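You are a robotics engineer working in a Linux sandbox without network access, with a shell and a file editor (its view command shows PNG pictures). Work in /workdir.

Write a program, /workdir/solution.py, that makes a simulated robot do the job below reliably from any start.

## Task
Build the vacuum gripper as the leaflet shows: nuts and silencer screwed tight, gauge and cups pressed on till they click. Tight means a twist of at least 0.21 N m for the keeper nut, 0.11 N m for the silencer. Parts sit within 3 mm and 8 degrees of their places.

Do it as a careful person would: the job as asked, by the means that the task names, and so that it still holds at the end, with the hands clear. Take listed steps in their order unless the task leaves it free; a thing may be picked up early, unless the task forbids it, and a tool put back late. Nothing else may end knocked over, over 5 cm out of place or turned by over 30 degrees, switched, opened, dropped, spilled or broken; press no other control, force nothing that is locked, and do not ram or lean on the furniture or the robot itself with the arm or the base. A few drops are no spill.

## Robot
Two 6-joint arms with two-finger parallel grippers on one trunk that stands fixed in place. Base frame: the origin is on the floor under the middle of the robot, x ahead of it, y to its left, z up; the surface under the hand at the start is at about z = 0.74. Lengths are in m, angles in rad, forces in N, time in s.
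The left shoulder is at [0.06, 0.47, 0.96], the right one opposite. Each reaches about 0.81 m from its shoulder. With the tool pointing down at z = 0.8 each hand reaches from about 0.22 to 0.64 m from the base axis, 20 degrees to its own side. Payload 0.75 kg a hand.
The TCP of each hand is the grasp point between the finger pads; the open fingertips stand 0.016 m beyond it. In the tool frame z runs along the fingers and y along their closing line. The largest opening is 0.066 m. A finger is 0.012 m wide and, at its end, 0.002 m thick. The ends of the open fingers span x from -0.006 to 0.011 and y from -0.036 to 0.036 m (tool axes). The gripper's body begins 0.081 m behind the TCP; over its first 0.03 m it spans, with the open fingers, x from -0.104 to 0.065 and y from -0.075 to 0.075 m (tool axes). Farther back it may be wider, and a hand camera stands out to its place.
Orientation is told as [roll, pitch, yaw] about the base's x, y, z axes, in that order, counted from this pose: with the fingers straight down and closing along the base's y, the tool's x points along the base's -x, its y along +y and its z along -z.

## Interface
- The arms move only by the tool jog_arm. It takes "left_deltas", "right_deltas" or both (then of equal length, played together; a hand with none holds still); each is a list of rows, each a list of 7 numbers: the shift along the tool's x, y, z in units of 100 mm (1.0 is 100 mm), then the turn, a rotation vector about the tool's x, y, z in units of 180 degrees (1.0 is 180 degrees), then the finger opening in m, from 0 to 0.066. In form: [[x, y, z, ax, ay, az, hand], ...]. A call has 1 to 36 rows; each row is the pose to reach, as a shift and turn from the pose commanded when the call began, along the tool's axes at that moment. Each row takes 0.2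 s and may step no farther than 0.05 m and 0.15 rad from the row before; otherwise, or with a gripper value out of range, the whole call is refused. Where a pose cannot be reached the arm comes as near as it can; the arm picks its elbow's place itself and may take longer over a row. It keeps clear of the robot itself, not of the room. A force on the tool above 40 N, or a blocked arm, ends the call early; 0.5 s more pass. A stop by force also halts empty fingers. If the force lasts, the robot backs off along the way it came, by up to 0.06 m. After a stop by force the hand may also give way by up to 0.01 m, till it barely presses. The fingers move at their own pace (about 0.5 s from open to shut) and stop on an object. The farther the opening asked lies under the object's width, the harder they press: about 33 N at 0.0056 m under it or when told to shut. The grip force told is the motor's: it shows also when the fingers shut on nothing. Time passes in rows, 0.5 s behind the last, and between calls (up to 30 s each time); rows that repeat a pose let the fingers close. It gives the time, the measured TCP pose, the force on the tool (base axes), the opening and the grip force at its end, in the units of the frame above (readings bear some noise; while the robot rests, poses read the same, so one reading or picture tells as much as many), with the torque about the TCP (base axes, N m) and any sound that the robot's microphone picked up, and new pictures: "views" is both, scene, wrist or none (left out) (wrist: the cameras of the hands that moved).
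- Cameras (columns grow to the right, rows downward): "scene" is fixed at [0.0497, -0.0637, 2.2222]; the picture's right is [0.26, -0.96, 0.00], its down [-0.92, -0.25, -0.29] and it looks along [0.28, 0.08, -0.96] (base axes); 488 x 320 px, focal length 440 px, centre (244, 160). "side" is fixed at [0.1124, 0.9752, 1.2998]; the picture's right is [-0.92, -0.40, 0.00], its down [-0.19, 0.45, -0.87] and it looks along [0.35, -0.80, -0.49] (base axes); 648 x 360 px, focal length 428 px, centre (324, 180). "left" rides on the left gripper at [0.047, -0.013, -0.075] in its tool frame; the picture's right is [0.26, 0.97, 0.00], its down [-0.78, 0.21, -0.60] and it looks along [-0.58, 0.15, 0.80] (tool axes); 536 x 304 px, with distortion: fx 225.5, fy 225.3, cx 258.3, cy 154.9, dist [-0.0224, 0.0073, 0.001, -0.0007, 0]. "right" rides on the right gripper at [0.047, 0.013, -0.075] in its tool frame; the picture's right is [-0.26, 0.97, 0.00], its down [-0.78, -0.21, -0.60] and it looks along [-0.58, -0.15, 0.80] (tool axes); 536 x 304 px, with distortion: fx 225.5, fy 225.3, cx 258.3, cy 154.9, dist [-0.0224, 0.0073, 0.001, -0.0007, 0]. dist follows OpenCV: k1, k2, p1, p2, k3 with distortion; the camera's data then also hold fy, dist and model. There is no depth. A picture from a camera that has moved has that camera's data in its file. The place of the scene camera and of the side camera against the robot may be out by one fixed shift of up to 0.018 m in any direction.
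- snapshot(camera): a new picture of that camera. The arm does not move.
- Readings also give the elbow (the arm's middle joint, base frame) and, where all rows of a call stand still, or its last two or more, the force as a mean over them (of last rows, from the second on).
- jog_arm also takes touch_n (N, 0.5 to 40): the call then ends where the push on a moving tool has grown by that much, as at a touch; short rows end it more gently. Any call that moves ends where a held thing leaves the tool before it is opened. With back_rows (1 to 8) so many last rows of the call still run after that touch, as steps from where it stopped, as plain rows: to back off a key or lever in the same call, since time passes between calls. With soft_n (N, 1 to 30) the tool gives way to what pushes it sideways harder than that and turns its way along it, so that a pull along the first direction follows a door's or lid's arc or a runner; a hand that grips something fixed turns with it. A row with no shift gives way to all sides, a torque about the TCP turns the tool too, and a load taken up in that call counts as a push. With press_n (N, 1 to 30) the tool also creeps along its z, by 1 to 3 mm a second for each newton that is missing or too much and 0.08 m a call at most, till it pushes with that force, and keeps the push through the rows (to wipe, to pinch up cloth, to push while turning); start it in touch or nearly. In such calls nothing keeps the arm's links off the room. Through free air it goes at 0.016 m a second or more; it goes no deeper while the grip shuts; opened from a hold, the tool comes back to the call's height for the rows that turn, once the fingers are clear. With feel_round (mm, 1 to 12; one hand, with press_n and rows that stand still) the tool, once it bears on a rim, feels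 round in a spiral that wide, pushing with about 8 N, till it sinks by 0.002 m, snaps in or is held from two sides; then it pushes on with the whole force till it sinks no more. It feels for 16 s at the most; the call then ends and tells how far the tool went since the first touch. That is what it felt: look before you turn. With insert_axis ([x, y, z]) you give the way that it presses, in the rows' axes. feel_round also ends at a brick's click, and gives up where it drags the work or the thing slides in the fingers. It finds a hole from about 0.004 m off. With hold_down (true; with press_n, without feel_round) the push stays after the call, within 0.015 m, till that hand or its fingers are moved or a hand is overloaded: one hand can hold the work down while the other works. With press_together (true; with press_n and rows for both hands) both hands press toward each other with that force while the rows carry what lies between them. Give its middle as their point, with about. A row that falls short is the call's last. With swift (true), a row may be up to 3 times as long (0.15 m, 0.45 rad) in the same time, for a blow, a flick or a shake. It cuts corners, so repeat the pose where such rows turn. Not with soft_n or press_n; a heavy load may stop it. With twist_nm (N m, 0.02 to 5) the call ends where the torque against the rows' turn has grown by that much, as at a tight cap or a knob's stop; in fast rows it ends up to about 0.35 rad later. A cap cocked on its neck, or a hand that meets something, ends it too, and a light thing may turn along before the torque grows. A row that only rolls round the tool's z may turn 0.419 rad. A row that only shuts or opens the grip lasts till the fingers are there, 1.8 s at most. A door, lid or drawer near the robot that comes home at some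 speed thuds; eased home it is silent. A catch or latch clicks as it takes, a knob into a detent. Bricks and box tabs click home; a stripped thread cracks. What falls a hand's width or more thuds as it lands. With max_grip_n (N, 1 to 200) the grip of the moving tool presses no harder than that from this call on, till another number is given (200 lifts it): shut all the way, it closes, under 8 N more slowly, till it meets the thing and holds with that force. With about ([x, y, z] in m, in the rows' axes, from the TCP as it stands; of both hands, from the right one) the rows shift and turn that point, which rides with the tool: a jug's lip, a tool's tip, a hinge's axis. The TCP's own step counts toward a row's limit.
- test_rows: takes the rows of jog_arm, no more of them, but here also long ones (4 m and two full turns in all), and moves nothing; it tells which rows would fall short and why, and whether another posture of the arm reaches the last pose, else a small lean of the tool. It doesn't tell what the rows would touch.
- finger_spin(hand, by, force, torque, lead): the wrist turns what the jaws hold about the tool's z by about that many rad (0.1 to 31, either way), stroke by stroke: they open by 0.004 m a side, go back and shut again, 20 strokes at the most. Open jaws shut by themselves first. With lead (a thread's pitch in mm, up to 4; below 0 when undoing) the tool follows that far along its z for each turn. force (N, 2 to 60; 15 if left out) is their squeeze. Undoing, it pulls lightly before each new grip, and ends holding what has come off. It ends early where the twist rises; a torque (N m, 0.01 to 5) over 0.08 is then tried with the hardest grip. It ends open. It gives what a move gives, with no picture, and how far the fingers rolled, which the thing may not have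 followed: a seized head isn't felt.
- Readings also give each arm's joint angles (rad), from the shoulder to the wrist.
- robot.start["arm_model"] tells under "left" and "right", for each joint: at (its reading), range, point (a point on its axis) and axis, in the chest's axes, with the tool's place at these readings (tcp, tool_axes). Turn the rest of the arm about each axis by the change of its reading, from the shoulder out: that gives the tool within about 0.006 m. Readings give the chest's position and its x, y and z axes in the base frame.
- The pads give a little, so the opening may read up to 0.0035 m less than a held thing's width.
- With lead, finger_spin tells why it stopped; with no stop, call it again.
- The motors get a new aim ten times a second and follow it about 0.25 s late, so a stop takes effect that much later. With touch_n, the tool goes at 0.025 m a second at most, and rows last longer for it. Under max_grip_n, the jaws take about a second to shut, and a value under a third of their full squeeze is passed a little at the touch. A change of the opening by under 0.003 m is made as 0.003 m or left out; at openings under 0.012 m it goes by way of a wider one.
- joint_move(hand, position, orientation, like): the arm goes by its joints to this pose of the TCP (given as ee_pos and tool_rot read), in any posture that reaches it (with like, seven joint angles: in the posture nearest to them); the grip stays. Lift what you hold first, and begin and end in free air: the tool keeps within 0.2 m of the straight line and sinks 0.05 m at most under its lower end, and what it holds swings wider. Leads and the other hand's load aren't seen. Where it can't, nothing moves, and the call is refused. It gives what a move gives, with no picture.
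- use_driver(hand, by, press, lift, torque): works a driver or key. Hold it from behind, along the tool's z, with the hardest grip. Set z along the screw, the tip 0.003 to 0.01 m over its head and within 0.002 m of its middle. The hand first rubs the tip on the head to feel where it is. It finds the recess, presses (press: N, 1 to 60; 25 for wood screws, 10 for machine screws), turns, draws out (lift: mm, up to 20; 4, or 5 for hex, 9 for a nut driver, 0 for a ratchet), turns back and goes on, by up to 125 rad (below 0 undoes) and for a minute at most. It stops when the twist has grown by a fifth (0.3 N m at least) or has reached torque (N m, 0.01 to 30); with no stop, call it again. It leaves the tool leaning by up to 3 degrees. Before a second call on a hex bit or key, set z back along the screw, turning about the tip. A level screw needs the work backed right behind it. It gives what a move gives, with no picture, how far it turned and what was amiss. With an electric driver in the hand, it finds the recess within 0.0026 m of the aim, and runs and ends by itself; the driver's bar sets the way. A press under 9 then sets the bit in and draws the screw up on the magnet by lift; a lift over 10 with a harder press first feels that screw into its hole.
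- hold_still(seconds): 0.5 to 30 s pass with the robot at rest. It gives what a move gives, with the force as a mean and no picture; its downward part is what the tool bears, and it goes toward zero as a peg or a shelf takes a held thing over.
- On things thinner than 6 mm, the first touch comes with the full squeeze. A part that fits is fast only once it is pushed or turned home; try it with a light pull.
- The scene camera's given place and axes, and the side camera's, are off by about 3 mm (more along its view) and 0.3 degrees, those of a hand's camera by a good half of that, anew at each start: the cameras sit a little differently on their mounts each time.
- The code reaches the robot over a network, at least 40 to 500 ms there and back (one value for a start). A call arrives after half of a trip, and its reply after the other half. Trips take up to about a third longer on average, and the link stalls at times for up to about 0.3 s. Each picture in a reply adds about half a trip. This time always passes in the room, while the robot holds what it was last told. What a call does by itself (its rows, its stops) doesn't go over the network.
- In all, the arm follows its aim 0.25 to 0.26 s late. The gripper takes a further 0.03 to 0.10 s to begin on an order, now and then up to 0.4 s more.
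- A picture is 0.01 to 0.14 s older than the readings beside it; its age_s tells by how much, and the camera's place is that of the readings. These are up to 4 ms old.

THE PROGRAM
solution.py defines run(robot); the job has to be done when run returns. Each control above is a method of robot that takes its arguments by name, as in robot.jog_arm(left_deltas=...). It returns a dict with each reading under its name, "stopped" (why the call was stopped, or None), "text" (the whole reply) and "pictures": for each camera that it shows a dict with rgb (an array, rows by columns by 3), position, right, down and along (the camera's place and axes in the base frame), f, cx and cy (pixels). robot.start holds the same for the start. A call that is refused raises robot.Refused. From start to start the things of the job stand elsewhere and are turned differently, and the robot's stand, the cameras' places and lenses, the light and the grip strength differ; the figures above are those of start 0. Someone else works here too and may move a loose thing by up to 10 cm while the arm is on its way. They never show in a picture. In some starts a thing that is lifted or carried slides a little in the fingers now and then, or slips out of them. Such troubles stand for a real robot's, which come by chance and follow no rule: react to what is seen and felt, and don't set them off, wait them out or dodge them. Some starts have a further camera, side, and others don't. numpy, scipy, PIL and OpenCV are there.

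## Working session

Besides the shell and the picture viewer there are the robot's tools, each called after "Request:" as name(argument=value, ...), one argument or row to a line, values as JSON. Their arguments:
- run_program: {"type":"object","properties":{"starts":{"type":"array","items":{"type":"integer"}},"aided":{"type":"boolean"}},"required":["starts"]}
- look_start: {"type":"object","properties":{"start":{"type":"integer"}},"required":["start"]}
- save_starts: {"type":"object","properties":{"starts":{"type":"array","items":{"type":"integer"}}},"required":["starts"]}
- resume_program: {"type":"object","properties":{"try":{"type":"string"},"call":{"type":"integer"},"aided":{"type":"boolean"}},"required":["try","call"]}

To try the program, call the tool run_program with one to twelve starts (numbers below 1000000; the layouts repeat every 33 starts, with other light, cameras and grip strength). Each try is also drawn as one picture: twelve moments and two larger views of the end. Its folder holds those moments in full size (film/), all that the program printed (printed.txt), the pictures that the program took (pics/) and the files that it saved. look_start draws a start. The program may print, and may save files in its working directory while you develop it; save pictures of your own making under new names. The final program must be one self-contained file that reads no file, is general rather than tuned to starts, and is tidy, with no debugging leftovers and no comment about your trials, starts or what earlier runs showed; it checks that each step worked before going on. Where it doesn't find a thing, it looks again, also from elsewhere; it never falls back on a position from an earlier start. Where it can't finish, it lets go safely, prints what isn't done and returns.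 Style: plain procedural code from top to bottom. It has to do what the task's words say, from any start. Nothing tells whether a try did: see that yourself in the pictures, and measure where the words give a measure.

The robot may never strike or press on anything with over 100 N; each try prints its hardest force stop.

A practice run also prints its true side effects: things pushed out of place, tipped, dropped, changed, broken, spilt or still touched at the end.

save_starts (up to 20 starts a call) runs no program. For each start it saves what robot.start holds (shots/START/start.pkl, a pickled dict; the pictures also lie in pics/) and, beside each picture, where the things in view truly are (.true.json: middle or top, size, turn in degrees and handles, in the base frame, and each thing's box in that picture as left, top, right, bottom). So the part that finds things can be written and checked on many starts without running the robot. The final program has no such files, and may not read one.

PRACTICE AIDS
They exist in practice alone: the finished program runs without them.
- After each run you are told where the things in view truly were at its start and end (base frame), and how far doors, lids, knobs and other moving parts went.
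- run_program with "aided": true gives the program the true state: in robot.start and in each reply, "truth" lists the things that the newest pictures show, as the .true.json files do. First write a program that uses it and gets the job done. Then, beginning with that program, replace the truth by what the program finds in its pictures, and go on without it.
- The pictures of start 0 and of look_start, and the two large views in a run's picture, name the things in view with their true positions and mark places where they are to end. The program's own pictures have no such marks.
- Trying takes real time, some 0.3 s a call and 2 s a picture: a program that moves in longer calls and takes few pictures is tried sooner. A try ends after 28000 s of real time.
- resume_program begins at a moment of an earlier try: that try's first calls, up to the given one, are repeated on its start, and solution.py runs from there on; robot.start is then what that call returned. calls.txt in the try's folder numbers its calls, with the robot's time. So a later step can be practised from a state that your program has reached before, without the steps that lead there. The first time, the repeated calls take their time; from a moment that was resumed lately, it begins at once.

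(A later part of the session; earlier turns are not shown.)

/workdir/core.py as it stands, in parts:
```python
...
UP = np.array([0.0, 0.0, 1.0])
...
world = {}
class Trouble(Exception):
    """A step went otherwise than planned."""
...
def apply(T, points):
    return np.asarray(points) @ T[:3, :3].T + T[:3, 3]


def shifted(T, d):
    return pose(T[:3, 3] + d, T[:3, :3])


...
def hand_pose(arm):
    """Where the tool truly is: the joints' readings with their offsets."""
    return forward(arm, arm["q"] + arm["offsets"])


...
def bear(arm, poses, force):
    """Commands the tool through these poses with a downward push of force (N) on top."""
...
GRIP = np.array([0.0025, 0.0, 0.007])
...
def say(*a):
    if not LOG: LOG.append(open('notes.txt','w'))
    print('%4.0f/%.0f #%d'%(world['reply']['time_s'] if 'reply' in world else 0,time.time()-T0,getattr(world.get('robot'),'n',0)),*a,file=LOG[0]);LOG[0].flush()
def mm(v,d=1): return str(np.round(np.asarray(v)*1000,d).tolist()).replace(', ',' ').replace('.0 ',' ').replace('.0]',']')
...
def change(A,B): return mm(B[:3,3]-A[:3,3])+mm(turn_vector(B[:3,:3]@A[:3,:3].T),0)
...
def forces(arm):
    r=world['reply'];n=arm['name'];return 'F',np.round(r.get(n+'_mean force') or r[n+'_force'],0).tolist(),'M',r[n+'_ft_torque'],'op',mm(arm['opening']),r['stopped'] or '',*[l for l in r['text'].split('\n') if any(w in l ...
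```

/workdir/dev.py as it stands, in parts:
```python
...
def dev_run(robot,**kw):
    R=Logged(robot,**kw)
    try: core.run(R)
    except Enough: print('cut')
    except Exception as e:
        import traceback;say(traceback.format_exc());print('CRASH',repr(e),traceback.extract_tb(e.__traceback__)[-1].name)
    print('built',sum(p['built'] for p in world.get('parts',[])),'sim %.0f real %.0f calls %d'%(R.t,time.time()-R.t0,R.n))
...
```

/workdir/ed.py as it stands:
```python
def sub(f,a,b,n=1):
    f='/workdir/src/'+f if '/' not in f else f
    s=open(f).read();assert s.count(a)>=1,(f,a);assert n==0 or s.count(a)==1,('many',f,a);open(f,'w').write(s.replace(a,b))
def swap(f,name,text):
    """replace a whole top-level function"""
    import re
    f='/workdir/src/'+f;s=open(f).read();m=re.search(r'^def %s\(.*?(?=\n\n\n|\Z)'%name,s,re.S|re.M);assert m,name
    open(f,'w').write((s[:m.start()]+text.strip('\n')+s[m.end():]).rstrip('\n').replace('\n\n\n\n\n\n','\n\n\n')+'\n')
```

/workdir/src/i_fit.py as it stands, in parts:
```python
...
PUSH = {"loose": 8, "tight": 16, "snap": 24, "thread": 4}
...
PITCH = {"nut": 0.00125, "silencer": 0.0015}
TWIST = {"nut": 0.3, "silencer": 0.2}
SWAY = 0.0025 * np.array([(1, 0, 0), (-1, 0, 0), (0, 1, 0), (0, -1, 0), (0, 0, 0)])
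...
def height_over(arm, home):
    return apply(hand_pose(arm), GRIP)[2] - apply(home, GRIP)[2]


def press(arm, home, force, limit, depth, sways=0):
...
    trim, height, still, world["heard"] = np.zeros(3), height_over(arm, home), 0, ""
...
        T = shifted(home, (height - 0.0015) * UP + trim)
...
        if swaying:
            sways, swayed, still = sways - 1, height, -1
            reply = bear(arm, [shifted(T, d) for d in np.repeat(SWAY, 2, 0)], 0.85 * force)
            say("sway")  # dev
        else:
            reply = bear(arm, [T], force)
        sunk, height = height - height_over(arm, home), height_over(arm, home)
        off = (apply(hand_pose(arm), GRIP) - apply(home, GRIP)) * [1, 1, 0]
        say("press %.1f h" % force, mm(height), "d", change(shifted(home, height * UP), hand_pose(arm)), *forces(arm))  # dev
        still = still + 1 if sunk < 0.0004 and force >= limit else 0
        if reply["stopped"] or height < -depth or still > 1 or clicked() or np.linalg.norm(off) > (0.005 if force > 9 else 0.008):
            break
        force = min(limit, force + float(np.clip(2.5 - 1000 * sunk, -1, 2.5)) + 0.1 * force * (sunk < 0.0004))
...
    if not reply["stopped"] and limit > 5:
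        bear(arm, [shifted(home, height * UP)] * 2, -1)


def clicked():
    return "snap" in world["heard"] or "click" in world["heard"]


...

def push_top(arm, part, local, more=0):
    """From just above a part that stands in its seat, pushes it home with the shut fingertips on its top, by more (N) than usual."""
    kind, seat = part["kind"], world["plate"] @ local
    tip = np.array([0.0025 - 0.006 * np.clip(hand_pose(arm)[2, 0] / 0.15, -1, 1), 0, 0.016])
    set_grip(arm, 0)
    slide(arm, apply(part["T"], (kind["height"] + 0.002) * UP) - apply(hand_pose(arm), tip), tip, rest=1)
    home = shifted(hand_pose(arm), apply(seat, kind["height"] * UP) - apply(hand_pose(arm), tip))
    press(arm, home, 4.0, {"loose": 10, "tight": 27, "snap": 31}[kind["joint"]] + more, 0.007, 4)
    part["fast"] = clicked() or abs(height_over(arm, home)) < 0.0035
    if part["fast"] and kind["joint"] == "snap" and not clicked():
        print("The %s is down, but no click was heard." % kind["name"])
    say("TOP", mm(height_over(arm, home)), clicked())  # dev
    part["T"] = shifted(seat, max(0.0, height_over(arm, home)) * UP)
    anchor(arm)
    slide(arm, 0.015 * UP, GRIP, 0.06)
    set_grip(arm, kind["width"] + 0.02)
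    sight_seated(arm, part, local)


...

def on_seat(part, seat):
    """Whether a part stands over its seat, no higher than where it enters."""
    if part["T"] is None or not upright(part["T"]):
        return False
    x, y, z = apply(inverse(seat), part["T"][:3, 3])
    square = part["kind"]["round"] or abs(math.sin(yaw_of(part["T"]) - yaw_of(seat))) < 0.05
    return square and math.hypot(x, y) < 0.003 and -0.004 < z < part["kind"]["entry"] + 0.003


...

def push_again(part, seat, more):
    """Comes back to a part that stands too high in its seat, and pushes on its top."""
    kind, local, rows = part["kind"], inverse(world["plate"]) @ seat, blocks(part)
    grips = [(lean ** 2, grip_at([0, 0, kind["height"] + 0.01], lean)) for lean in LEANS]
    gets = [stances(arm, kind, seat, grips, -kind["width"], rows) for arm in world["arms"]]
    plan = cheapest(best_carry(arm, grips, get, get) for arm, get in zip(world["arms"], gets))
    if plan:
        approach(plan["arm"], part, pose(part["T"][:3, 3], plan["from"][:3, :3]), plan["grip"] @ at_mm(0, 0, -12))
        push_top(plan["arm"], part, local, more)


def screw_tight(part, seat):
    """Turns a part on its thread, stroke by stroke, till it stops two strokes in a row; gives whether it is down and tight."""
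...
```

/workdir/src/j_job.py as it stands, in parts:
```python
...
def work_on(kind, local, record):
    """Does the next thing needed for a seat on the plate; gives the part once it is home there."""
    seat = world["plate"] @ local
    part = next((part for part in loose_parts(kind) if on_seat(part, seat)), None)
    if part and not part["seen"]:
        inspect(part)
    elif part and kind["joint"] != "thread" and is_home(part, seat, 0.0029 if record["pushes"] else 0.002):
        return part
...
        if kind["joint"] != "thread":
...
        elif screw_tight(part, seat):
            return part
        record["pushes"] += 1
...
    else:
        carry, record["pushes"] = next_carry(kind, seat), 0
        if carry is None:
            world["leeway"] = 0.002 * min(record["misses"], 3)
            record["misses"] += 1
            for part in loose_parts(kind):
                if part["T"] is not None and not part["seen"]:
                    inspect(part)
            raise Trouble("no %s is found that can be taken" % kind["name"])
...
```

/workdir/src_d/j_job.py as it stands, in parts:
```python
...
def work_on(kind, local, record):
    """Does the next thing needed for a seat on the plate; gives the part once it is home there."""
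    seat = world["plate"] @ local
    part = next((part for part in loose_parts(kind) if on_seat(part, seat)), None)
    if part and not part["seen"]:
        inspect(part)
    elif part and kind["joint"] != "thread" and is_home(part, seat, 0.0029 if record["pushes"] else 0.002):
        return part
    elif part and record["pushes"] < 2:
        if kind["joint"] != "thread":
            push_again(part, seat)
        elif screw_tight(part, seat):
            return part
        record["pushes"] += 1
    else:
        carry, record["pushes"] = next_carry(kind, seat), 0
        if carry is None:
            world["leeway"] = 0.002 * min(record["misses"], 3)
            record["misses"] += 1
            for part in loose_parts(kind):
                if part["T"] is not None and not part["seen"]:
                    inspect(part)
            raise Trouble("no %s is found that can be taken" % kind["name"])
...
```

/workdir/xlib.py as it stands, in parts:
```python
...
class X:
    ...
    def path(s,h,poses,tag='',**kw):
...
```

View /workdir/v/m.png

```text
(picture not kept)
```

```bash
cd /workdir; python - <<'E'
from ed import *
swap('i_fit.py','press','''def press(arm, home, force, limit, depth, sways=0):
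    """Sinks along the upright line through the tool's pose home, pushing from force up to limit (N) where it is held up, till it is
    depth below home or clicks; then eases off. Up to sways times it sways to all sides and begins anew, which frees a part jammed askew."""
    trim, height, still, world["heard"] = np.zeros(3), height_over(arm, home), 0, ""
    swayed, lead, off = math.inf, 0.003, (apply(hand_pose(arm), GRIP) - apply(home, GRIP)) * [1, 1, 0]
    for _ in range(40 + 4 * sways):
        trim = np.clip(trim - 0.5 * off, -lead, lead)
        T = shifted(home, (height - 0.0015) * UP + trim)
        swaying = still and sways and (height < swayed - 0.0005 or height > 0.002)
        if swaying:
            sways, swayed, still = sways - 1, height, -1
            reply = bear(arm, [shifted(T, d) for d in np.repeat(SWAY, 2, 0)], 0.85 * force)
            say("sway")  # dev
        else:
            reply = bear(arm, [T], force)
        sunk, height = height - height_over(arm, home), height_over(arm, home)
        off = (apply(hand_pose(arm), GRIP) - apply(home, GRIP)) * [1, 1, 0]
        say("press %.1f h" % force, mm(height), "d", change(shifted(home, height * UP), hand_pose(arm)), *forces(arm))  # dev
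        still = still + 1 if sunk < 0.0004 and force >= limit else 0
        if reply["stopped"] or height < -depth or still > 1 or clicked() or np.linalg.norm(off) > (0.005 if force > 9 else 0.008):
            break
        force = min(limit, force + float(np.clip(2.5 - 1000 * sunk, -1, 2.5)) + 0.1 * force * (sunk < 0.0004))
        if swaying and height > 0.003 and sunk < 0.001:
            force, lead = 0.4 * limit, 0.005
    if not reply["stopped"] and limit > 5:
        bear(arm, [shifted(home, height * UP)] * 2, -1)
''')
sub('i_fit.py','PITCH = {','PUSHES = {"loose": 2, "tight": 10, "snap": 3, "thread": 2}\nPITCH = {')
sub('j_job.py','''    elif part and record["pushes"] < 2:
        if kind["joint"] != "thread":
            push_again(part, seat, 5 * (record["pushes"] + 1) * (kind["joint"] != "loose"))
        elif screw_tight(part, seat):
            return part
        record["pushes"] += 1
''','''    elif part and record["pushes"] < PUSHES[kind["joint"]]:
        if kind["joint"] != "thread":
            push_again(part, seat, 2 * min(record["pushes"], 3))
        elif screw_tight(part, seat):
            return part
        record["pushes"] += 1
    elif part and kind["joint"] == "tight":
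        record["misses"] += 2
        raise Trouble("the %s is jammed, and pulling it would lift the plate" % kind["name"])
''')
E
python build.py; cat > solution.py <<'E'
import sys
sys.path.insert(0,'/workdir')
from dev import dev_run
def run(robot): dev_run(robot,built=1,sim=450,real=900)
E
```

```text
(no output)
```

Request:
run_program(
  starts=[520,212,202],
  aided=true,
)

```text
start 520: the program ran to its end; ended at 149 s after 95 calls; force stops 0; side effects: none; picture: runs/038_start520/film.png
truly, at the start (base frame, m): bronze filter middle [0.623, 0.103, 0.755], turned 155.0 degrees; cup stem middle [0.468, 0.213, 0.765], turned 101.0 degrees; bronze filter middle [0.415, 0.197, 0.755], turned -109.0 degrees; cup stem middle [0.508, 0.27, 0.765], turned -69.0 degrees; bronze filter middle [0.664, 0.395, 0.755], turned -58.0 degrees; cup stem middle [0.309, -0.003, 0.765], turned -144.0 degrees; bronze filter middle [0.636, -0.101, 0.755], turned -7.0 degrees; cup stem middle [0.353, 0.395, 0.765], turned -122.0 degrees; keeper bar middle [0.455, -0.374, 0.745], turned -107.0 degrees; keeper bar middle [0.316, -0.335, 0.745], turned -78.0 degrees; ejector cartridge middle [0.278, 0.078, 0.756], turned 107.0 degrees; bellows cup middle [0.764, -0.298, 0.758], turned 130.0 degrees; bellows cup middle [0.557, -0.223, 0.758], turned 75.0 degrees; bellows cup middle [0.471, -0.198, 0.758], turned -59.0 degrees; bellows cup middle [0.285, -0.077, 0.758], turned 174.0 degrees; keeper nut middle [0.632, -0.278, 0.75], turned 108.0 degrees
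truly, at the end (base frame, m): bronze filter middle [0.623, 0.103, 0.755], turned 155.0 degrees; cup stem middle [0.468, 0.213, 0.765], turned 101.0 degrees; bronze filter middle [0.415, 0.197, 0.755], turned -109.0 degrees; cup stem middle [0.508, 0.27, 0.765], turned -69.0 degrees; bronze filter middle [0.664, 0.395, 0.755], turned -58.0 degrees; cup stem middle [0.309, -0.003, 0.765], turned -144.0 degrees; bronze filter middle [0.636, -0.101, 0.755], turned -7.0 degrees; cup stem middle [0.353, 0.395, 0.765], turned -122.0 degrees; keeper bar middle [0.455, -0.374, 0.745], turned -107.0 degrees; keeper bar middle [0.316, -0.335, 0.745], turned -78.0 degrees; ejector cartridge middle [0.485, -0.118, 0.788], turned 58.0 degrees; bellows cup middle [0.764, -0.298, 0.758], turned 130.0 degrees; bellows cup middle [0.557, -0.223, 0.758], turned 75.0 degrees; bellows cup middle [0.471, -0.198, 0.758], turned -59.0 degrees; bellows cup middle [0.285, -0.077, 0.758], turned 174.0 degrees; keeper nut middle [0.632, -0.278, 0.75], turned 108.0 degrees
cut
built 1 sim 149 real 173 calls 96

start 212: the program ran to its end; ended at 170 s after 109 calls; force stops 0; side effects: none; picture: runs/038_start212/film.png
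truly, at the start (base frame, m): bronze filter middle [0.518, 0.453, 0.755], turned -86.0 degrees; cup stem middle [0.672, 0.324, 0.765], turned -46.0 degrees; bronze filter middle [0.667, 0.48, 0.755], turned 38.0 degrees; cup stem middle [0.298, 0.191, 0.765], turned -38.0 degrees; bronze filter middle [0.609, 0.07, 0.755], turned -21.0 degrees; cup stem middle [0.375, 0.419, 0.765], turned -53.0 degrees; bronze filter middle [0.624, 0.11, 0.755], turned -97.0 degrees; cup stem middle [0.477, 0.217, 0.765], turned -15.0 degrees; keeper bar middle [0.572, -0.421, 0.745], turned -13.0 degrees; keeper bar middle [0.298, -0.293, 0.745], turned -96.0 degrees; ejector cartridge middle [0.438, 0.294, 0.756], turned 162.0 degrees; bellows cup middle [0.308, -0.043, 0.758], turned -32.0 degrees; bellows cup middle [0.414, -0.297, 0.758], turned -127.0 degrees; bellows cup middle [0.475, -0.207, 0.758], turned 149.0 degrees; bellows cup middle [0.549, -0.241, 0.758], turned 89.0 degrees; keeper nut middle [0.665, -0.282, 0.75], turned -131.0 degrees
truly, at the end (base frame, m): bronze filter middle [0.518, 0.453, 0.755], turned -86.0 degrees; cup stem middle [0.672, 0.324, 0.765], turned -46.0 degrees; bronze filter middle [0.667, 0.48, 0.755], turned 38.0 degrees; cup stem middle [0.298, 0.191, 0.765], turned -38.0 degrees; bronze filter middle [0.609, 0.07, 0.755], turned -21.0 degrees; cup stem middle [0.375, 0.419, 0.765], turned -53.0 degrees; bronze filter middle [0.624, 0.11, 0.755], turned -97.0 degrees; cup stem middle [0.477, 0.217, 0.765], turned -15.0 degrees; keeper bar middle [0.572, -0.421, 0.745], turned -13.0 degrees; keeper bar middle [0.298, -0.293, 0.745], turned -96.0 degrees; ejector cartridge middle [0.485, -0.118, 0.788], turned -86.0 degrees; bellows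 cup middle [0.308, -0.043, 0.758], turned -32.0 degrees; bellows cup middle [0.414, -0.297, 0.758], turned -127.0 degrees; bellows cup middle [0.475, -0.207, 0.758], turned 149.0 degrees; bellows cup middle [0.549, -0.241, 0.758], turned 89.0 degrees; keeper nut middle [0.665, -0.282, 0.75], turned -131.0 degrees
cut
built 1 sim 170 real 190 calls 110

start 202: the program ran to its end; ended at 167 s after 99 calls; force stops 1, the hardest at 40 N; side effects: none; picture: runs/038_start202/film.png
truly, at the start (base frame, m): bronze filter middle [0.374, 0.07, 0.755], turned 49.0 degrees; cup stem middle [0.45, 0.368, 0.765], turned -172.0 degrees; bronze filter middle [0.486, 0.223, 0.755], turned -84.0 degrees; cup stem middle [0.51, 0.449, 0.765], turned -121.0 degrees; bronze filter middle [0.331, 0.186, 0.755], turned 26.0 degrees; cup stem middle [0.609, -0.005, 0.765], turned 114.0 degrees; bronze filter middle [0.282, 0.147, 0.755], turned 94.0 degrees; cup stem middle [0.293, 0.075, 0.765], turned -118.0 degrees; keeper bar middle [0.435, -0.431, 0.745], turned 116.0 degrees; keeper bar middle [0.339, -0.349, 0.745], turned 94.0 degrees; ejector cartridge middle [0.413, 0.233, 0.756], turned -60.0 degrees; bellows cup middle [0.494, -0.271, 0.758], turned 166.0 degrees; bellows cup middle [0.667, -0.378, 0.758], turned 129.0 degrees; bellows cup middle [0.603, -0.095, 0.758], turned 57.0 degrees; bellows cup middle [0.304, -0.101, 0.758], turned 1.0 degrees; keeper nut middle [0.587, -0.309, 0.75], turned 5.0 degrees
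truly, at the end (base frame, m): bronze filter middle [0.374, 0.07, 0.755], turned 49.0 degrees; cup stem middle [0.45, 0.368, 0.765], turned -172.0 degrees; bronze filter middle [0.486, 0.223, 0.755], turned -84.0 degrees; cup stem middle [0.51, 0.449, 0.765], turned -121.0 degrees; bronze filter middle [0.331, 0.186, 0.755], turned 26.0 degrees; cup stem middle [0.507, -0.361, 0.765], turned -152.0 degrees; bronze filter middle [0.282, 0.147, 0.755], turned 94.0 degrees; cup stem middle [0.293, 0.075, 0.765], turned -118.0 degrees; keeper bar middle [0.435, -0.431, 0.745], turned 116.0 degrees; keeper bar middle [0.339, -0.349, 0.745], turned 94.0 degrees; ejector cartridge middle [0.486, -0.119, 0.788], turned 60.0 degrees; bellows cup middle [0.494, -0.271, 0.758], turned 166.0 degrees; bellows cup middle [0.667, -0.378, 0.758], turned 129.0 degrees; bellows cup middle [0.603, -0.095, 0.758], turned 57.0 degrees; bellows cup middle [0.304, -0.101, 0.758], turned 1.0 degrees; keeper nut middle [0.587, -0.309, 0.75], turned 5.0 degrees
cut
built 1 sim 166 real 194 calls 100
```

```bash
cd /workdir; for s in 520 212 202; do echo == $s; sed -n '/SEATED cartridge/,$p' runs/038_start$s/notes.txt | grep -v "scene\|approach\|held\| part " | cut -c10-135; done
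```

```text
== 520
#55 SEATED cartridge [-0.3 -0.1 13.5] TRUE [485 -118] foot 785.0 tilt 2 yaw 58.0
#58 press 4.0 h 14.4 d [-0.3 -0.1 -0][-1 1 0] F [-5.0, -4.0, 5.0] M [-0.14, 0.1, 0.0] op 0.0 
#59 press 4.4 h 14.6 d [0.4 0.7 0][3 -3 2] F [-4.0, -3.0, 8.0] M [0.0, 0.0, 0.0] op 0.0 
#60 press 7.3 h 13.4 d [-0.1 0.1 0][0 -1 2] F [7.0, 6.0, 15.0] M [-0.08, 0.12, 0.0] op 0.0 
#61 press 8.6 h 14.0 d [0 0.2 0][1 -2 2] F [4.0, 5.0, 17.0] M [-0.14, 0.16, 0.03] op 0.0 
#62 press 12.0 h 12.6 d [-0.6 0 0][4 1 3] F [2.0, 2.0, 16.0] M [-0.03, -0.15, 0.02] op 0.0 
#63 press 13.1 h 12.5 d [-1 0.2 0][5 3 3] F [-2.0, 0.0, 16.0] M [-0.02, -0.06, 0.0] op 0.0 
#64 press 16.9 h 11.2 d [-1.9 -1.1 -0][-3 9 4] F [-8.0, -3.0, 19.0] M [0.07, -0.08, -0.05] op 0.0 
#65 press 18.1 h 9.8 d [-2.1 -1.2 -0][-6 12 4] F [-11.0, -9.0, 22.0] M [0.0, 0.01, -0.02] op 0.0 
#66 press 19.2 h 10.5 d [-0.9 -1.6 -0][-4 11 2] F [-12.0, -10.0, 25.0] M [-0.19, 0.23, 0.0] op 0.0 
#67 press 23.6 h 10.5 d [-1.4 -1 -0][-6 10 4] F [-5.0, -3.0, 31.0] M [-0.32, 0.37, 0.04] op 0.0 
#68 press 27.0 h 10.5 d [-1.1 -1.4 -0][-7 8 1] F [-13.0, -10.0, 29.0] M [-0.07, 0.01, 0.02] op 0.0 
#69 sway
#69 press 27.0 h 10.7 d [-0.5 -1.4 -0][-11 9 2] F [-13.0, -11.0, 26.0] M [-0.09, 0.01, 0.06] op 0.0 
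#70 press 10.8 h 9.6 d [1.1 2.2 -0][-1 7 0] F [-9.0, -8.0, 16.0] M [-0.25, 0.21, 0.09] op 0.0 
#71 press 12.2 h 9.8 d [1.9 2.9 -0][2 4 0] F [4.0, 2.0, 19.0] M [-0.26, 0.24, 0.03] op 0.0 
#72 press 15.9 h 8.4 d [0.1 0.7 -0][0 7 -1] F [11.0, 10.0, 10.0] M [-0.08, 0.03, -0.01] op 0.0 
#73 press 17.0 h 8.8 d [0.5 1 0][5 0 1] F [3.0, 4.0, 20.0] M [-0.17, 0.27, 0.03] op 0.0 
#74 press 21.2 h 7.5 d [-0.2 -0.5 -0][-3 4 1] F [-0.0, 1.0, 21.0] M [0.02, -0.1, -0.01] op 0.0 
#75 press 22.4 h 7.5 d [-0.2 -0.5 -0][-3 4 1] F [-5.0, -3.0, 24.0] M [-0.08, 0.1, 0.03] op 0.0 
#76 press 27.0 h 7.5 d [-0.2 -0.5 -0][-3 4 1] F [-2.0, -1.0, 27.0] M [-0.08, 0.07, 0.02] op 0.0 
#77 sway
#77 press 27.0 h 7.8 d [0 0.1 -0][1 1 4] F [-4.0, -3.0, 20.0] M [0.13, -0.17, 0.02] op 0.0 
#78 press 10.8 h 6.9 d [-0.6 -0.4 -0][-3 8 2] F [-9.0, -5.0, 14.0] M [0.0, -0.11, 0.0] op 0.0 
#79 press 12.3 h 7.5 d [-0 0.1 -0][-3 7 2] F [-8.0, -5.0, 16.0] M [-0.11, 0.15, -0.02] op 0.0 
#80 press 16.1 h 6.6 d [0.9 0.8 -0][0 3 2] F [-7.0, -3.0, 16.0] M [0.02, -0.11, -0.04] op 0.0 
#81 press 17.7 h 3.6 d [0.2 -0.1 -0][-0 1 3] F [8.0, 9.0, 23.0] M [-0.21, 0.14, 0.04] op 0.0 
#82 press 17.2 h 4.2 d [0.6 0.1 -0][0 0 3] F [1.0, 0.0, 19.0] M [-0.19, 0.27, 0.03] op 0.0 
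#83 press 21.4 h 3.1 d [0.3 0.4 -0][1 2 4] F [0.0, 0.0, 22.0] M [-0.08, -0.05, 0.05] op 0.0 
#84 press 22.8 h 2.1 d [0 0.6 0][3 1 4] F [5.0, 4.0, 24.0] M [-0.24, 0.15, 0.03] op 0.0 
#85 press 24.3 h 2.1 d [0.2 0.3 0][2 0 5] F [-2.0, -1.0, 23.0] M [0.07, -0.13, 0.0] op 0.0 
#86 press 27.0 h 1.3 d [0.3 0.3 0][3 -1 5] F [5.0, 6.0, 26.0] M [-0.14, 0.16, 0.05] op 0.0 
#87 press 27.0 h 1.3 d [0.3 0.3 0][3 -1 5] F [8.0, 8.0, 27.0] M [-0.18, 0.06, 0.12] op 0.0 
#88 sway
#88 press 27.0 h 0.8 d [-1.4 -1 -0][-1 5 -0] F [-4.0, -3.0, 20.0] M [0.14, -0.19, 0.03] op 0.0 
#89 press 27.0 h 0.8 d [-1.1 -1.3 -0][-2 3 1] F [-3.0, -1.0, 28.0] M [-0.24, 0.22, 0.04] op 0.0 
#90 sway
#90 press 27.0 h 0.4 d [-1.8 -1 -0][-2 9 1] F [-8.0, -4.0, 22.0] M [0.05, -0.11, 0.0] op 0.0 
#91 press 27.0 h 0.7 d [-1.3 -0.9 -0][-5 10 2] F [-12.0, -7.0, 28.0] M [0.0, -0.02, -0.01] op 0.0 
#92 press 27.0 h 0.5 d [-0.4 -0.2 -0][-6 11 2] F [-12.0, -9.0, 28.0] M [0.01, 0.01, -0.03] op 0.0 
#93 TOP 0.1 False
#96 SEATED cartridge [0.2 0.3 -0.1] TRUE [485 -118] foot 772.0 tilt 0 yaw 58.0
#96 BUILT cartridge [0 -118]
== 212
#66 SEATED cartridge [-0.1 -0.1 0.5] TRUE [485 -118] foot 772.0 tilt 2 yaw -86.0
#69 press 4.0 h 2.1 d [0.3 2.5 -0][-3 -3 10] F [4.0, -6.0, 7.0] M [0.1, 0.14, -0.03] op 0.0 
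#70 press 6.9 h 0.1 d [0.1 2.7 -0][2 -3 5] F [-8.0, 12.0, 10.0] M [-0.25, -0.1, -0.01] op 0.0 
#71 press 7.4 h 0.6 d [-0.2 0.8 0][10 3 5] F [-9.0, 14.0, 12.0] M [-0.18, -0.09, -0.05] op 0.0 
#72 press 10.6 h 0.6 d [1 0.7 0][9 2 3] F [-9.0, 15.0, 16.0] M [-0.03, -0.02, -0.01] op 0.0 
#73 press 14.1 h 1.0 d [1.6 0.9 0][11 3 7] F [-3.0, 5.0, 18.0] M [0.17, 0.02, 0.03] op 0.0 
#74 press 18.0 h 0.3 d [1.5 1.4 0][10 3 8] F [10.0, -11.0, 22.0] M [0.05, -0.03, -0.01] op 0.0 
#75 press 19.8 h 0.5 d [1.7 1.2 0][9 2 8] F [-0.0, 4.0, 22.0] M [-0.2, -0.22, -0.05] op 0.0 
#76 press 24.3 h 1.1 d [1.5 1.7 0][7 -2 8] F [13.0, -14.0, 27.0] M [-0.37, -0.22, -0.04] op 0.0 
#77 press 27.0 h 1.1 d [0.5 1.1 0][6 0 10] F [5.0, -3.0, 26.0] M [-0.57, -0.33, -0.03] op 0.0 
#78 sway
#78 press 27.0 h 0.7 d [-2.8 5.4 0.1][24 17 4] F [9.0, -11.0, 17.0] M [-0.01, 0.08, 0.0] op 0.0 
#79 TOP 4.8 False
#82 SEATED cartridge [0.1 -0.2 0.1] TRUE [485 -118] foot 772.0 tilt 0 yaw -86.0
#95 press 4.0 h -0.9 d [0.5 -1.1 -0][-2 3 -2] F [-6.0, -7.0, 5.0] M [-0.04, 0.06, 0.02] op 0.0 
#96 press 4.1 h -0.9 d [0.4 -0.4 -0][-3 0 -1] F [0.0, -2.0, 12.0] M [-0.15, 0.24, 0.01] op 0.0 
#97 press 7.0 h -0.4 d [0.2 -0.6 -0][-3 0 -1] F [0.0, -3.0, 17.0] M [-0.08, -0.04, 0.05] op 0.0 
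#98 press 10.2 h -0.1 d [0.5 -0.4 -0][-6 4 -2] F [-7.0, -7.0, 15.0] M [-0.2, 0.16, 0.04] op 0.0 
#99 press 13.7 h -0.1 d [0.2 -0.7 0][-2 -1 -2] F [11.0, 7.0, 9.0] M [-0.07, 0.15, 0.07] op 0.0 
#100 press 17.5 h -0.4 d [0.3 -0.6 -0][-4 2 -4] F [-6.0, -7.0, 18.0] M [0.03, -0.12, 0.04] op 0.0 
#101 press 21.5 h -0.4 d [0.5 -0.8 -0][-6 1 -3] F [4.0, 0.0, 26.0] M [-0.18, 0.21, 0.03] op 0.0 
#102 press 26.1 h -0.4 d [0.5 -0.8 -0][-6 1 -3] F [-2.0, -6.0, 28.0] M [-0.04, -0.17, 0.04] op 0.0 
#103 press 27.0 h -0.4 d [0.5 -0.8 -0][-6 1 -3] F [11.0, 5.0, 35.0] M [-0.28, 0.24, 0.04] op 0.0 
#104 sway
#104 press 27.0 h -1.0 d [-0.8 -1 -0][-6 -2 -1] F [-2.0, -5.0, 20.0] M [0.14, -0.17, 0.08] op 0.0 
#105 press 27.0 h -0.7 d [-0.7 -0.9 -0][-6 -1 -3] F [-4.0, -7.0, 25.0] M [0.02, -0.18, 0.01] op 0.0 
#106 press 27.0 h -0.7 d [-0.6 -0.8 -0][-8 0 -1] F [-1.0, -4.0, 29.0] M [-0.25, 0.15, -0.03] op 0.0 
#107 TOP 1.3 False
#110 SEATED cartridge [0.1 0.1 -0.5] TRUE [485 -118] foot 772.0 tilt 0 yaw -86.0
#110 BUILT cartridge [0 -118]
== 202
#78 SEATED cartridge [-0.1 -0.1 9.9] TRUE [485 -118] foot 782.0 tilt 5 yaw 60.0
#81 press 4.0 h 9.7 d [-1 0.4 0][10 7 2] F [-10.0, 14.0, 7.0] M [-0.1, -0.02, -0.01] op 0.0 
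#82 press 6.8 h 9.7 d [-0.3 -0.1 0][7 7 1] F [-12.0, 13.0, 11.0] M [-0.02, -0.03, -0.02] op 0.0 
#83 press 10.0 h 10.6 d [0 -0.4 0][7 4 -0] F [-5.0, 4.0, 14.0] M [0.12, 0.18, -0.02] op 0.0 
#84 press 13.5 h 10.3 d [-0.1 -0.2 0][9 5 -0] F [-2.0, 2.0, 19.0] M [-0.23, -0.1, 0.03] op 0.0 
#85 press 17.1 h 8.8 d [-0.4 0.2 0][12 7 -0] F [6.0, -9.0, 21.0] M [0.08, 0.02, -0.02] op 0.0 
#86 press 18.1 h 8.8 d [-0.3 0 0][11 5 -2] F [3.0, -6.0, 21.0] M [0.11, 0.06, -0.02] op 0.0 
#87 press 22.4 h 8.8 d [-0.5 -0.1 0][10 6 -2] F [2.0, -5.0, 26.0] M [0.06, -0.08, -0.01] op 0.0 
#88 press 27.0 h 8.7 d [-0.9 -0.3 0][12 5 -3] F [6.0, -11.0, 27.0] M [-0.39, -0.29, 0.0] op 0.0 
#89 sway
#89 press 27.0 h 5.8 d [-2.6 3 0.1][26 18 3] F [10.0, -16.0, 16.0] M [0.02, -0.04, -0.01] op 0.0 
#90 press 26.6 h 4.1 d [-2.9 2.3 0.1][24 20 2] F [-5.0, 6.0, 30.0] M [0.17, 0.02, -0.05] op 0.0 
#91 press 27.0 h 0.9 d [-2.1 2.7 0.1][32 19 2] F [-11.0, 12.0, 27.0] M [-0.23, -0.14, -0.02] op 0.0 
#92 press 26.3 h 1.4 d [-2.1 1.9 0.1][28 19 1] F [-7.0, 9.0, 29.0] M [0.15, 0.03, -0.06] op 0.0 
#93 press 27.0 h -0.9 d [-2.1 1.9 0.1][28 19 1] F [-1.0, 1.0, 28.0] M [0.18, 0.08, -0.02] op 0.0 
#94 press 27.0 h -0.8 d [-2 1.8 0.1][28 18 1] F [-6.0, 7.0, 31.0] M [0.18, 0.05, -0.06] op 0.0 
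#95 sway
#95 press 27.0 h -1.2 d [-1.4 1.8 0.1][29 19 0] F [9.0, -12.0, 17.0] M [0.09, 0.04, -0.03] op 0.0 
#96 press 27.0 h -1.5 d [-1.5 1.1 0.1][26 19 -1] F [-8.0, 10.0, 30.0] M [0.24, 0.11, -0.06] op 0.0 
#97 STOP stopped in row 3 (left hand): the force on the tool passed its limit at 40 N (the readings are from after the stop); 
#97 sway
#97 press 27.0 h -0.4 d [0.2 1.5 0.1][29 21 1] F [0.0, -1.0, 1.0] M [0.03, 0.05, -0.02] op 0.0 stopped in row 3 (left hand): t
#97 TOP -0.4 False
#100 SEATED cartridge [0.2 0.1 -0.1] TRUE [486 -119] foot 772.0 tilt 0 yaw 60.0
#100 BUILT cartridge [0 -118]
```

```bash
cd /workdir; python - <<'E'
from ed import *
sub('i_fit.py','PUSHES = {"loose": 2, "tight": 10, "snap": 3, "thread": 2}\n','')
sub('j_job.py','''    elif part and record["pushes"] < PUSHES[kind["joint"]]:
        if kind["joint"] != "thread":
            push_again(part, seat, 2 * min(record["pushes"], 3))
        elif screw_tight(part, seat):
            return part
        record["pushes"] += 1
    elif part and kind["joint"] == "tight":
        record["misses"] += 2
        raise Trouble("the %s is jammed, and pulling it would lift the plate" % kind["name"])
''','''    elif part and (record["pushes"] < 2 or in_port(part, seat)):
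        if kind["joint"] != "thread":
            push_again(part, seat, 1.1 + 0.1 * min(record["pushes"], 2))
        elif screw_tight(part, seat):
            return part
        record["pushes"] += 1
''')
sub('i_fit.py','def push_top(arm, part, local, more=0):','def push_top(arm, part, local, firmness=1.0):')
sub('i_fit.py',', by more (N) than usual."""','."""')
sub('i_fit.py','{"loose": 10, "tight": 27, "snap": 31}[kind["joint"]] + more,','firmness * {"loose": 10, "tight": 27, "snap": 31}[kind["joint"]],')
sub('i_fit.py','def push_again(part, seat, more):','def push_again(part, seat, firmness):')
sub('i_fit.py','push_top(plan["arm"], part, local, more)','push_top(plan["arm"], part, local, firmness)')
sub('i_fit.py','def on_seat(part, seat):','''def in_port(part, seat):
    """Whether a tight part is so deep in its port that a pull on it would lift the plate out of its cradle."""
    return part["kind"]["joint"] == "tight" and (part["T"] - seat)[2, 3] < part["kind"]["entry"] - 0.004


def on_seat(part, seat):''')
sub('i_fit.py','math.hypot(x, y) < 0.003 and -0.004','math.hypot(x, y) < (0.005 if in_port(part, seat) else 0.003) and -0.004')
E
python build.py; diff src_d/i_fit.py src/i_fit.py; diff src_d/j_job.py src/j_job.py; cat > solution.py <<'E'
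import sys
sys.path.insert(0,'/workdir')
from dev import dev_run
def run(robot): dev_run(robot,built=11,sim=1300,real=4000)
E
```

```text
49,50c49,50
<     """Sinks along the upright line through the tool's pose home, pushing from force up to limit (N) where it is held up,
<     till it is depth below home or clicks; then eases off. Up to sways times it sways to all sides, which frees a part jammed askew."""
---
>     """Sinks along the upright line through the tool's pose home, pushing from force up to limit (N) where it is held up, till it is
>     depth below home or clicks; then eases off. Up to sways times it sways to all sides and begins anew, which frees a part jammed askew."""
52,54c52,54
<     swayed, off = math.inf, (apply(hand_pose(arm), GRIP) - apply(home, GRIP)) * [1, 1, 0]
<     for _ in range(40):
<         trim = np.clip(trim - 0.5 * off, -0.003, 0.003)
---
>     swayed, lead, off = math.inf, 0.003, (apply(hand_pose(arm), GRIP) - apply(home, GRIP)) * [1, 1, 0]
>     for _ in range(40 + 4 * sways):
>         trim = np.clip(trim - 0.5 * off, -lead, lead)
56c56,57
<         if still and sways and (height < swayed - 0.0005 or height > 0.002):
---
>         swaying = still and sways and (height < swayed - 0.0005 or height > 0.002)
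>         if swaying:
68a70,71
>         if swaying and height > 0.003 and sunk < 0.001:
>             force, lead = 0.4 * limit, 0.005
77,84c80,90
< def catches(arm, onto):
<     """Lowers a held bar till the tool is at onto; gives whether it has tipped in the fingers, as it does when caught at one end."""
<     before = arm["in hand"]
<     if height_over(arm, onto) > 0.002:
<         press(arm, onto, 3.0, PUSH["loose"], -0.001)
<     sight_held(look(arm))
<     say("TIP", mm(apart(before, arm["in hand"])[1], 0), "h", mm(height_over(arm, onto)))  # dev
<     return apart(before, arm["in hand"])[1] > 0.035
---
> def catches(arm, home):
>     """Lowers a held bar onto the stems in two steps; gives whether it tips in the fingers at both, as it does when caught at one end."""
>     for height in (0.029, 0.023):
>         before, onto = arm["in hand"], shifted(home, height * UP)
>         if height_over(arm, onto) > 0.002:
>             press(arm, onto, 3.0, PUSH["loose"], -0.001)
>         sight_held(look(arm))
>         say("TIP", mm(apart(before, arm["in hand"])[1], 0), "h", mm(height_over(arm, home)))  # dev
>         if apart(before, arm["in hand"])[1] < 0.035:
>             return False
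>     return True
96c102
<         if bar and catches(arm, shifted(home, height * UP)):
---
>         if bar and catches(arm, home):
105c111
< def push_top(arm, part, local):
---
> def push_top(arm, part, local, firmness=1.0):
112c118
<     press(arm, home, 4.0, {"loose": 10, "tight": 27, "snap": 31}[kind["joint"]], 0.007, 4)
---
>     press(arm, home, 4.0, firmness * {"loose": 10, "tight": 27, "snap": 31}[kind["joint"]], 0.007, 4)
195a202,206
> def in_port(part, seat):
>     """Whether a tight part is so deep in its port that a pull on it would lift the plate out of its cradle."""
>     return part["kind"]["joint"] == "tight" and (part["T"] - seat)[2, 3] < part["kind"]["entry"] - 0.004
> 
> 
202c213
<     return square and math.hypot(x, y) < 0.003 and -0.004 < z < part["kind"]["entry"] + 0.003
---
>     return square and math.hypot(x, y) < (0.005 if in_port(part, seat) else 0.003) and -0.004 < z < part["kind"]["entry"] + 0.003
209c220
< def push_again(part, seat):
---
> def push_again(part, seat, firmness):
217c228
<         push_top(plan["arm"], part, local)
---
>         push_top(plan["arm"], part, local, firmness)
103c103
<     elif part and record["pushes"] < 2:
---
>     elif part and (record["pushes"] < 2 or in_port(part, seat)):
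105c105
<             push_again(part, seat)
---
>             push_again(part, seat, 1.1 + 0.1 * min(record["pushes"], 2))
```

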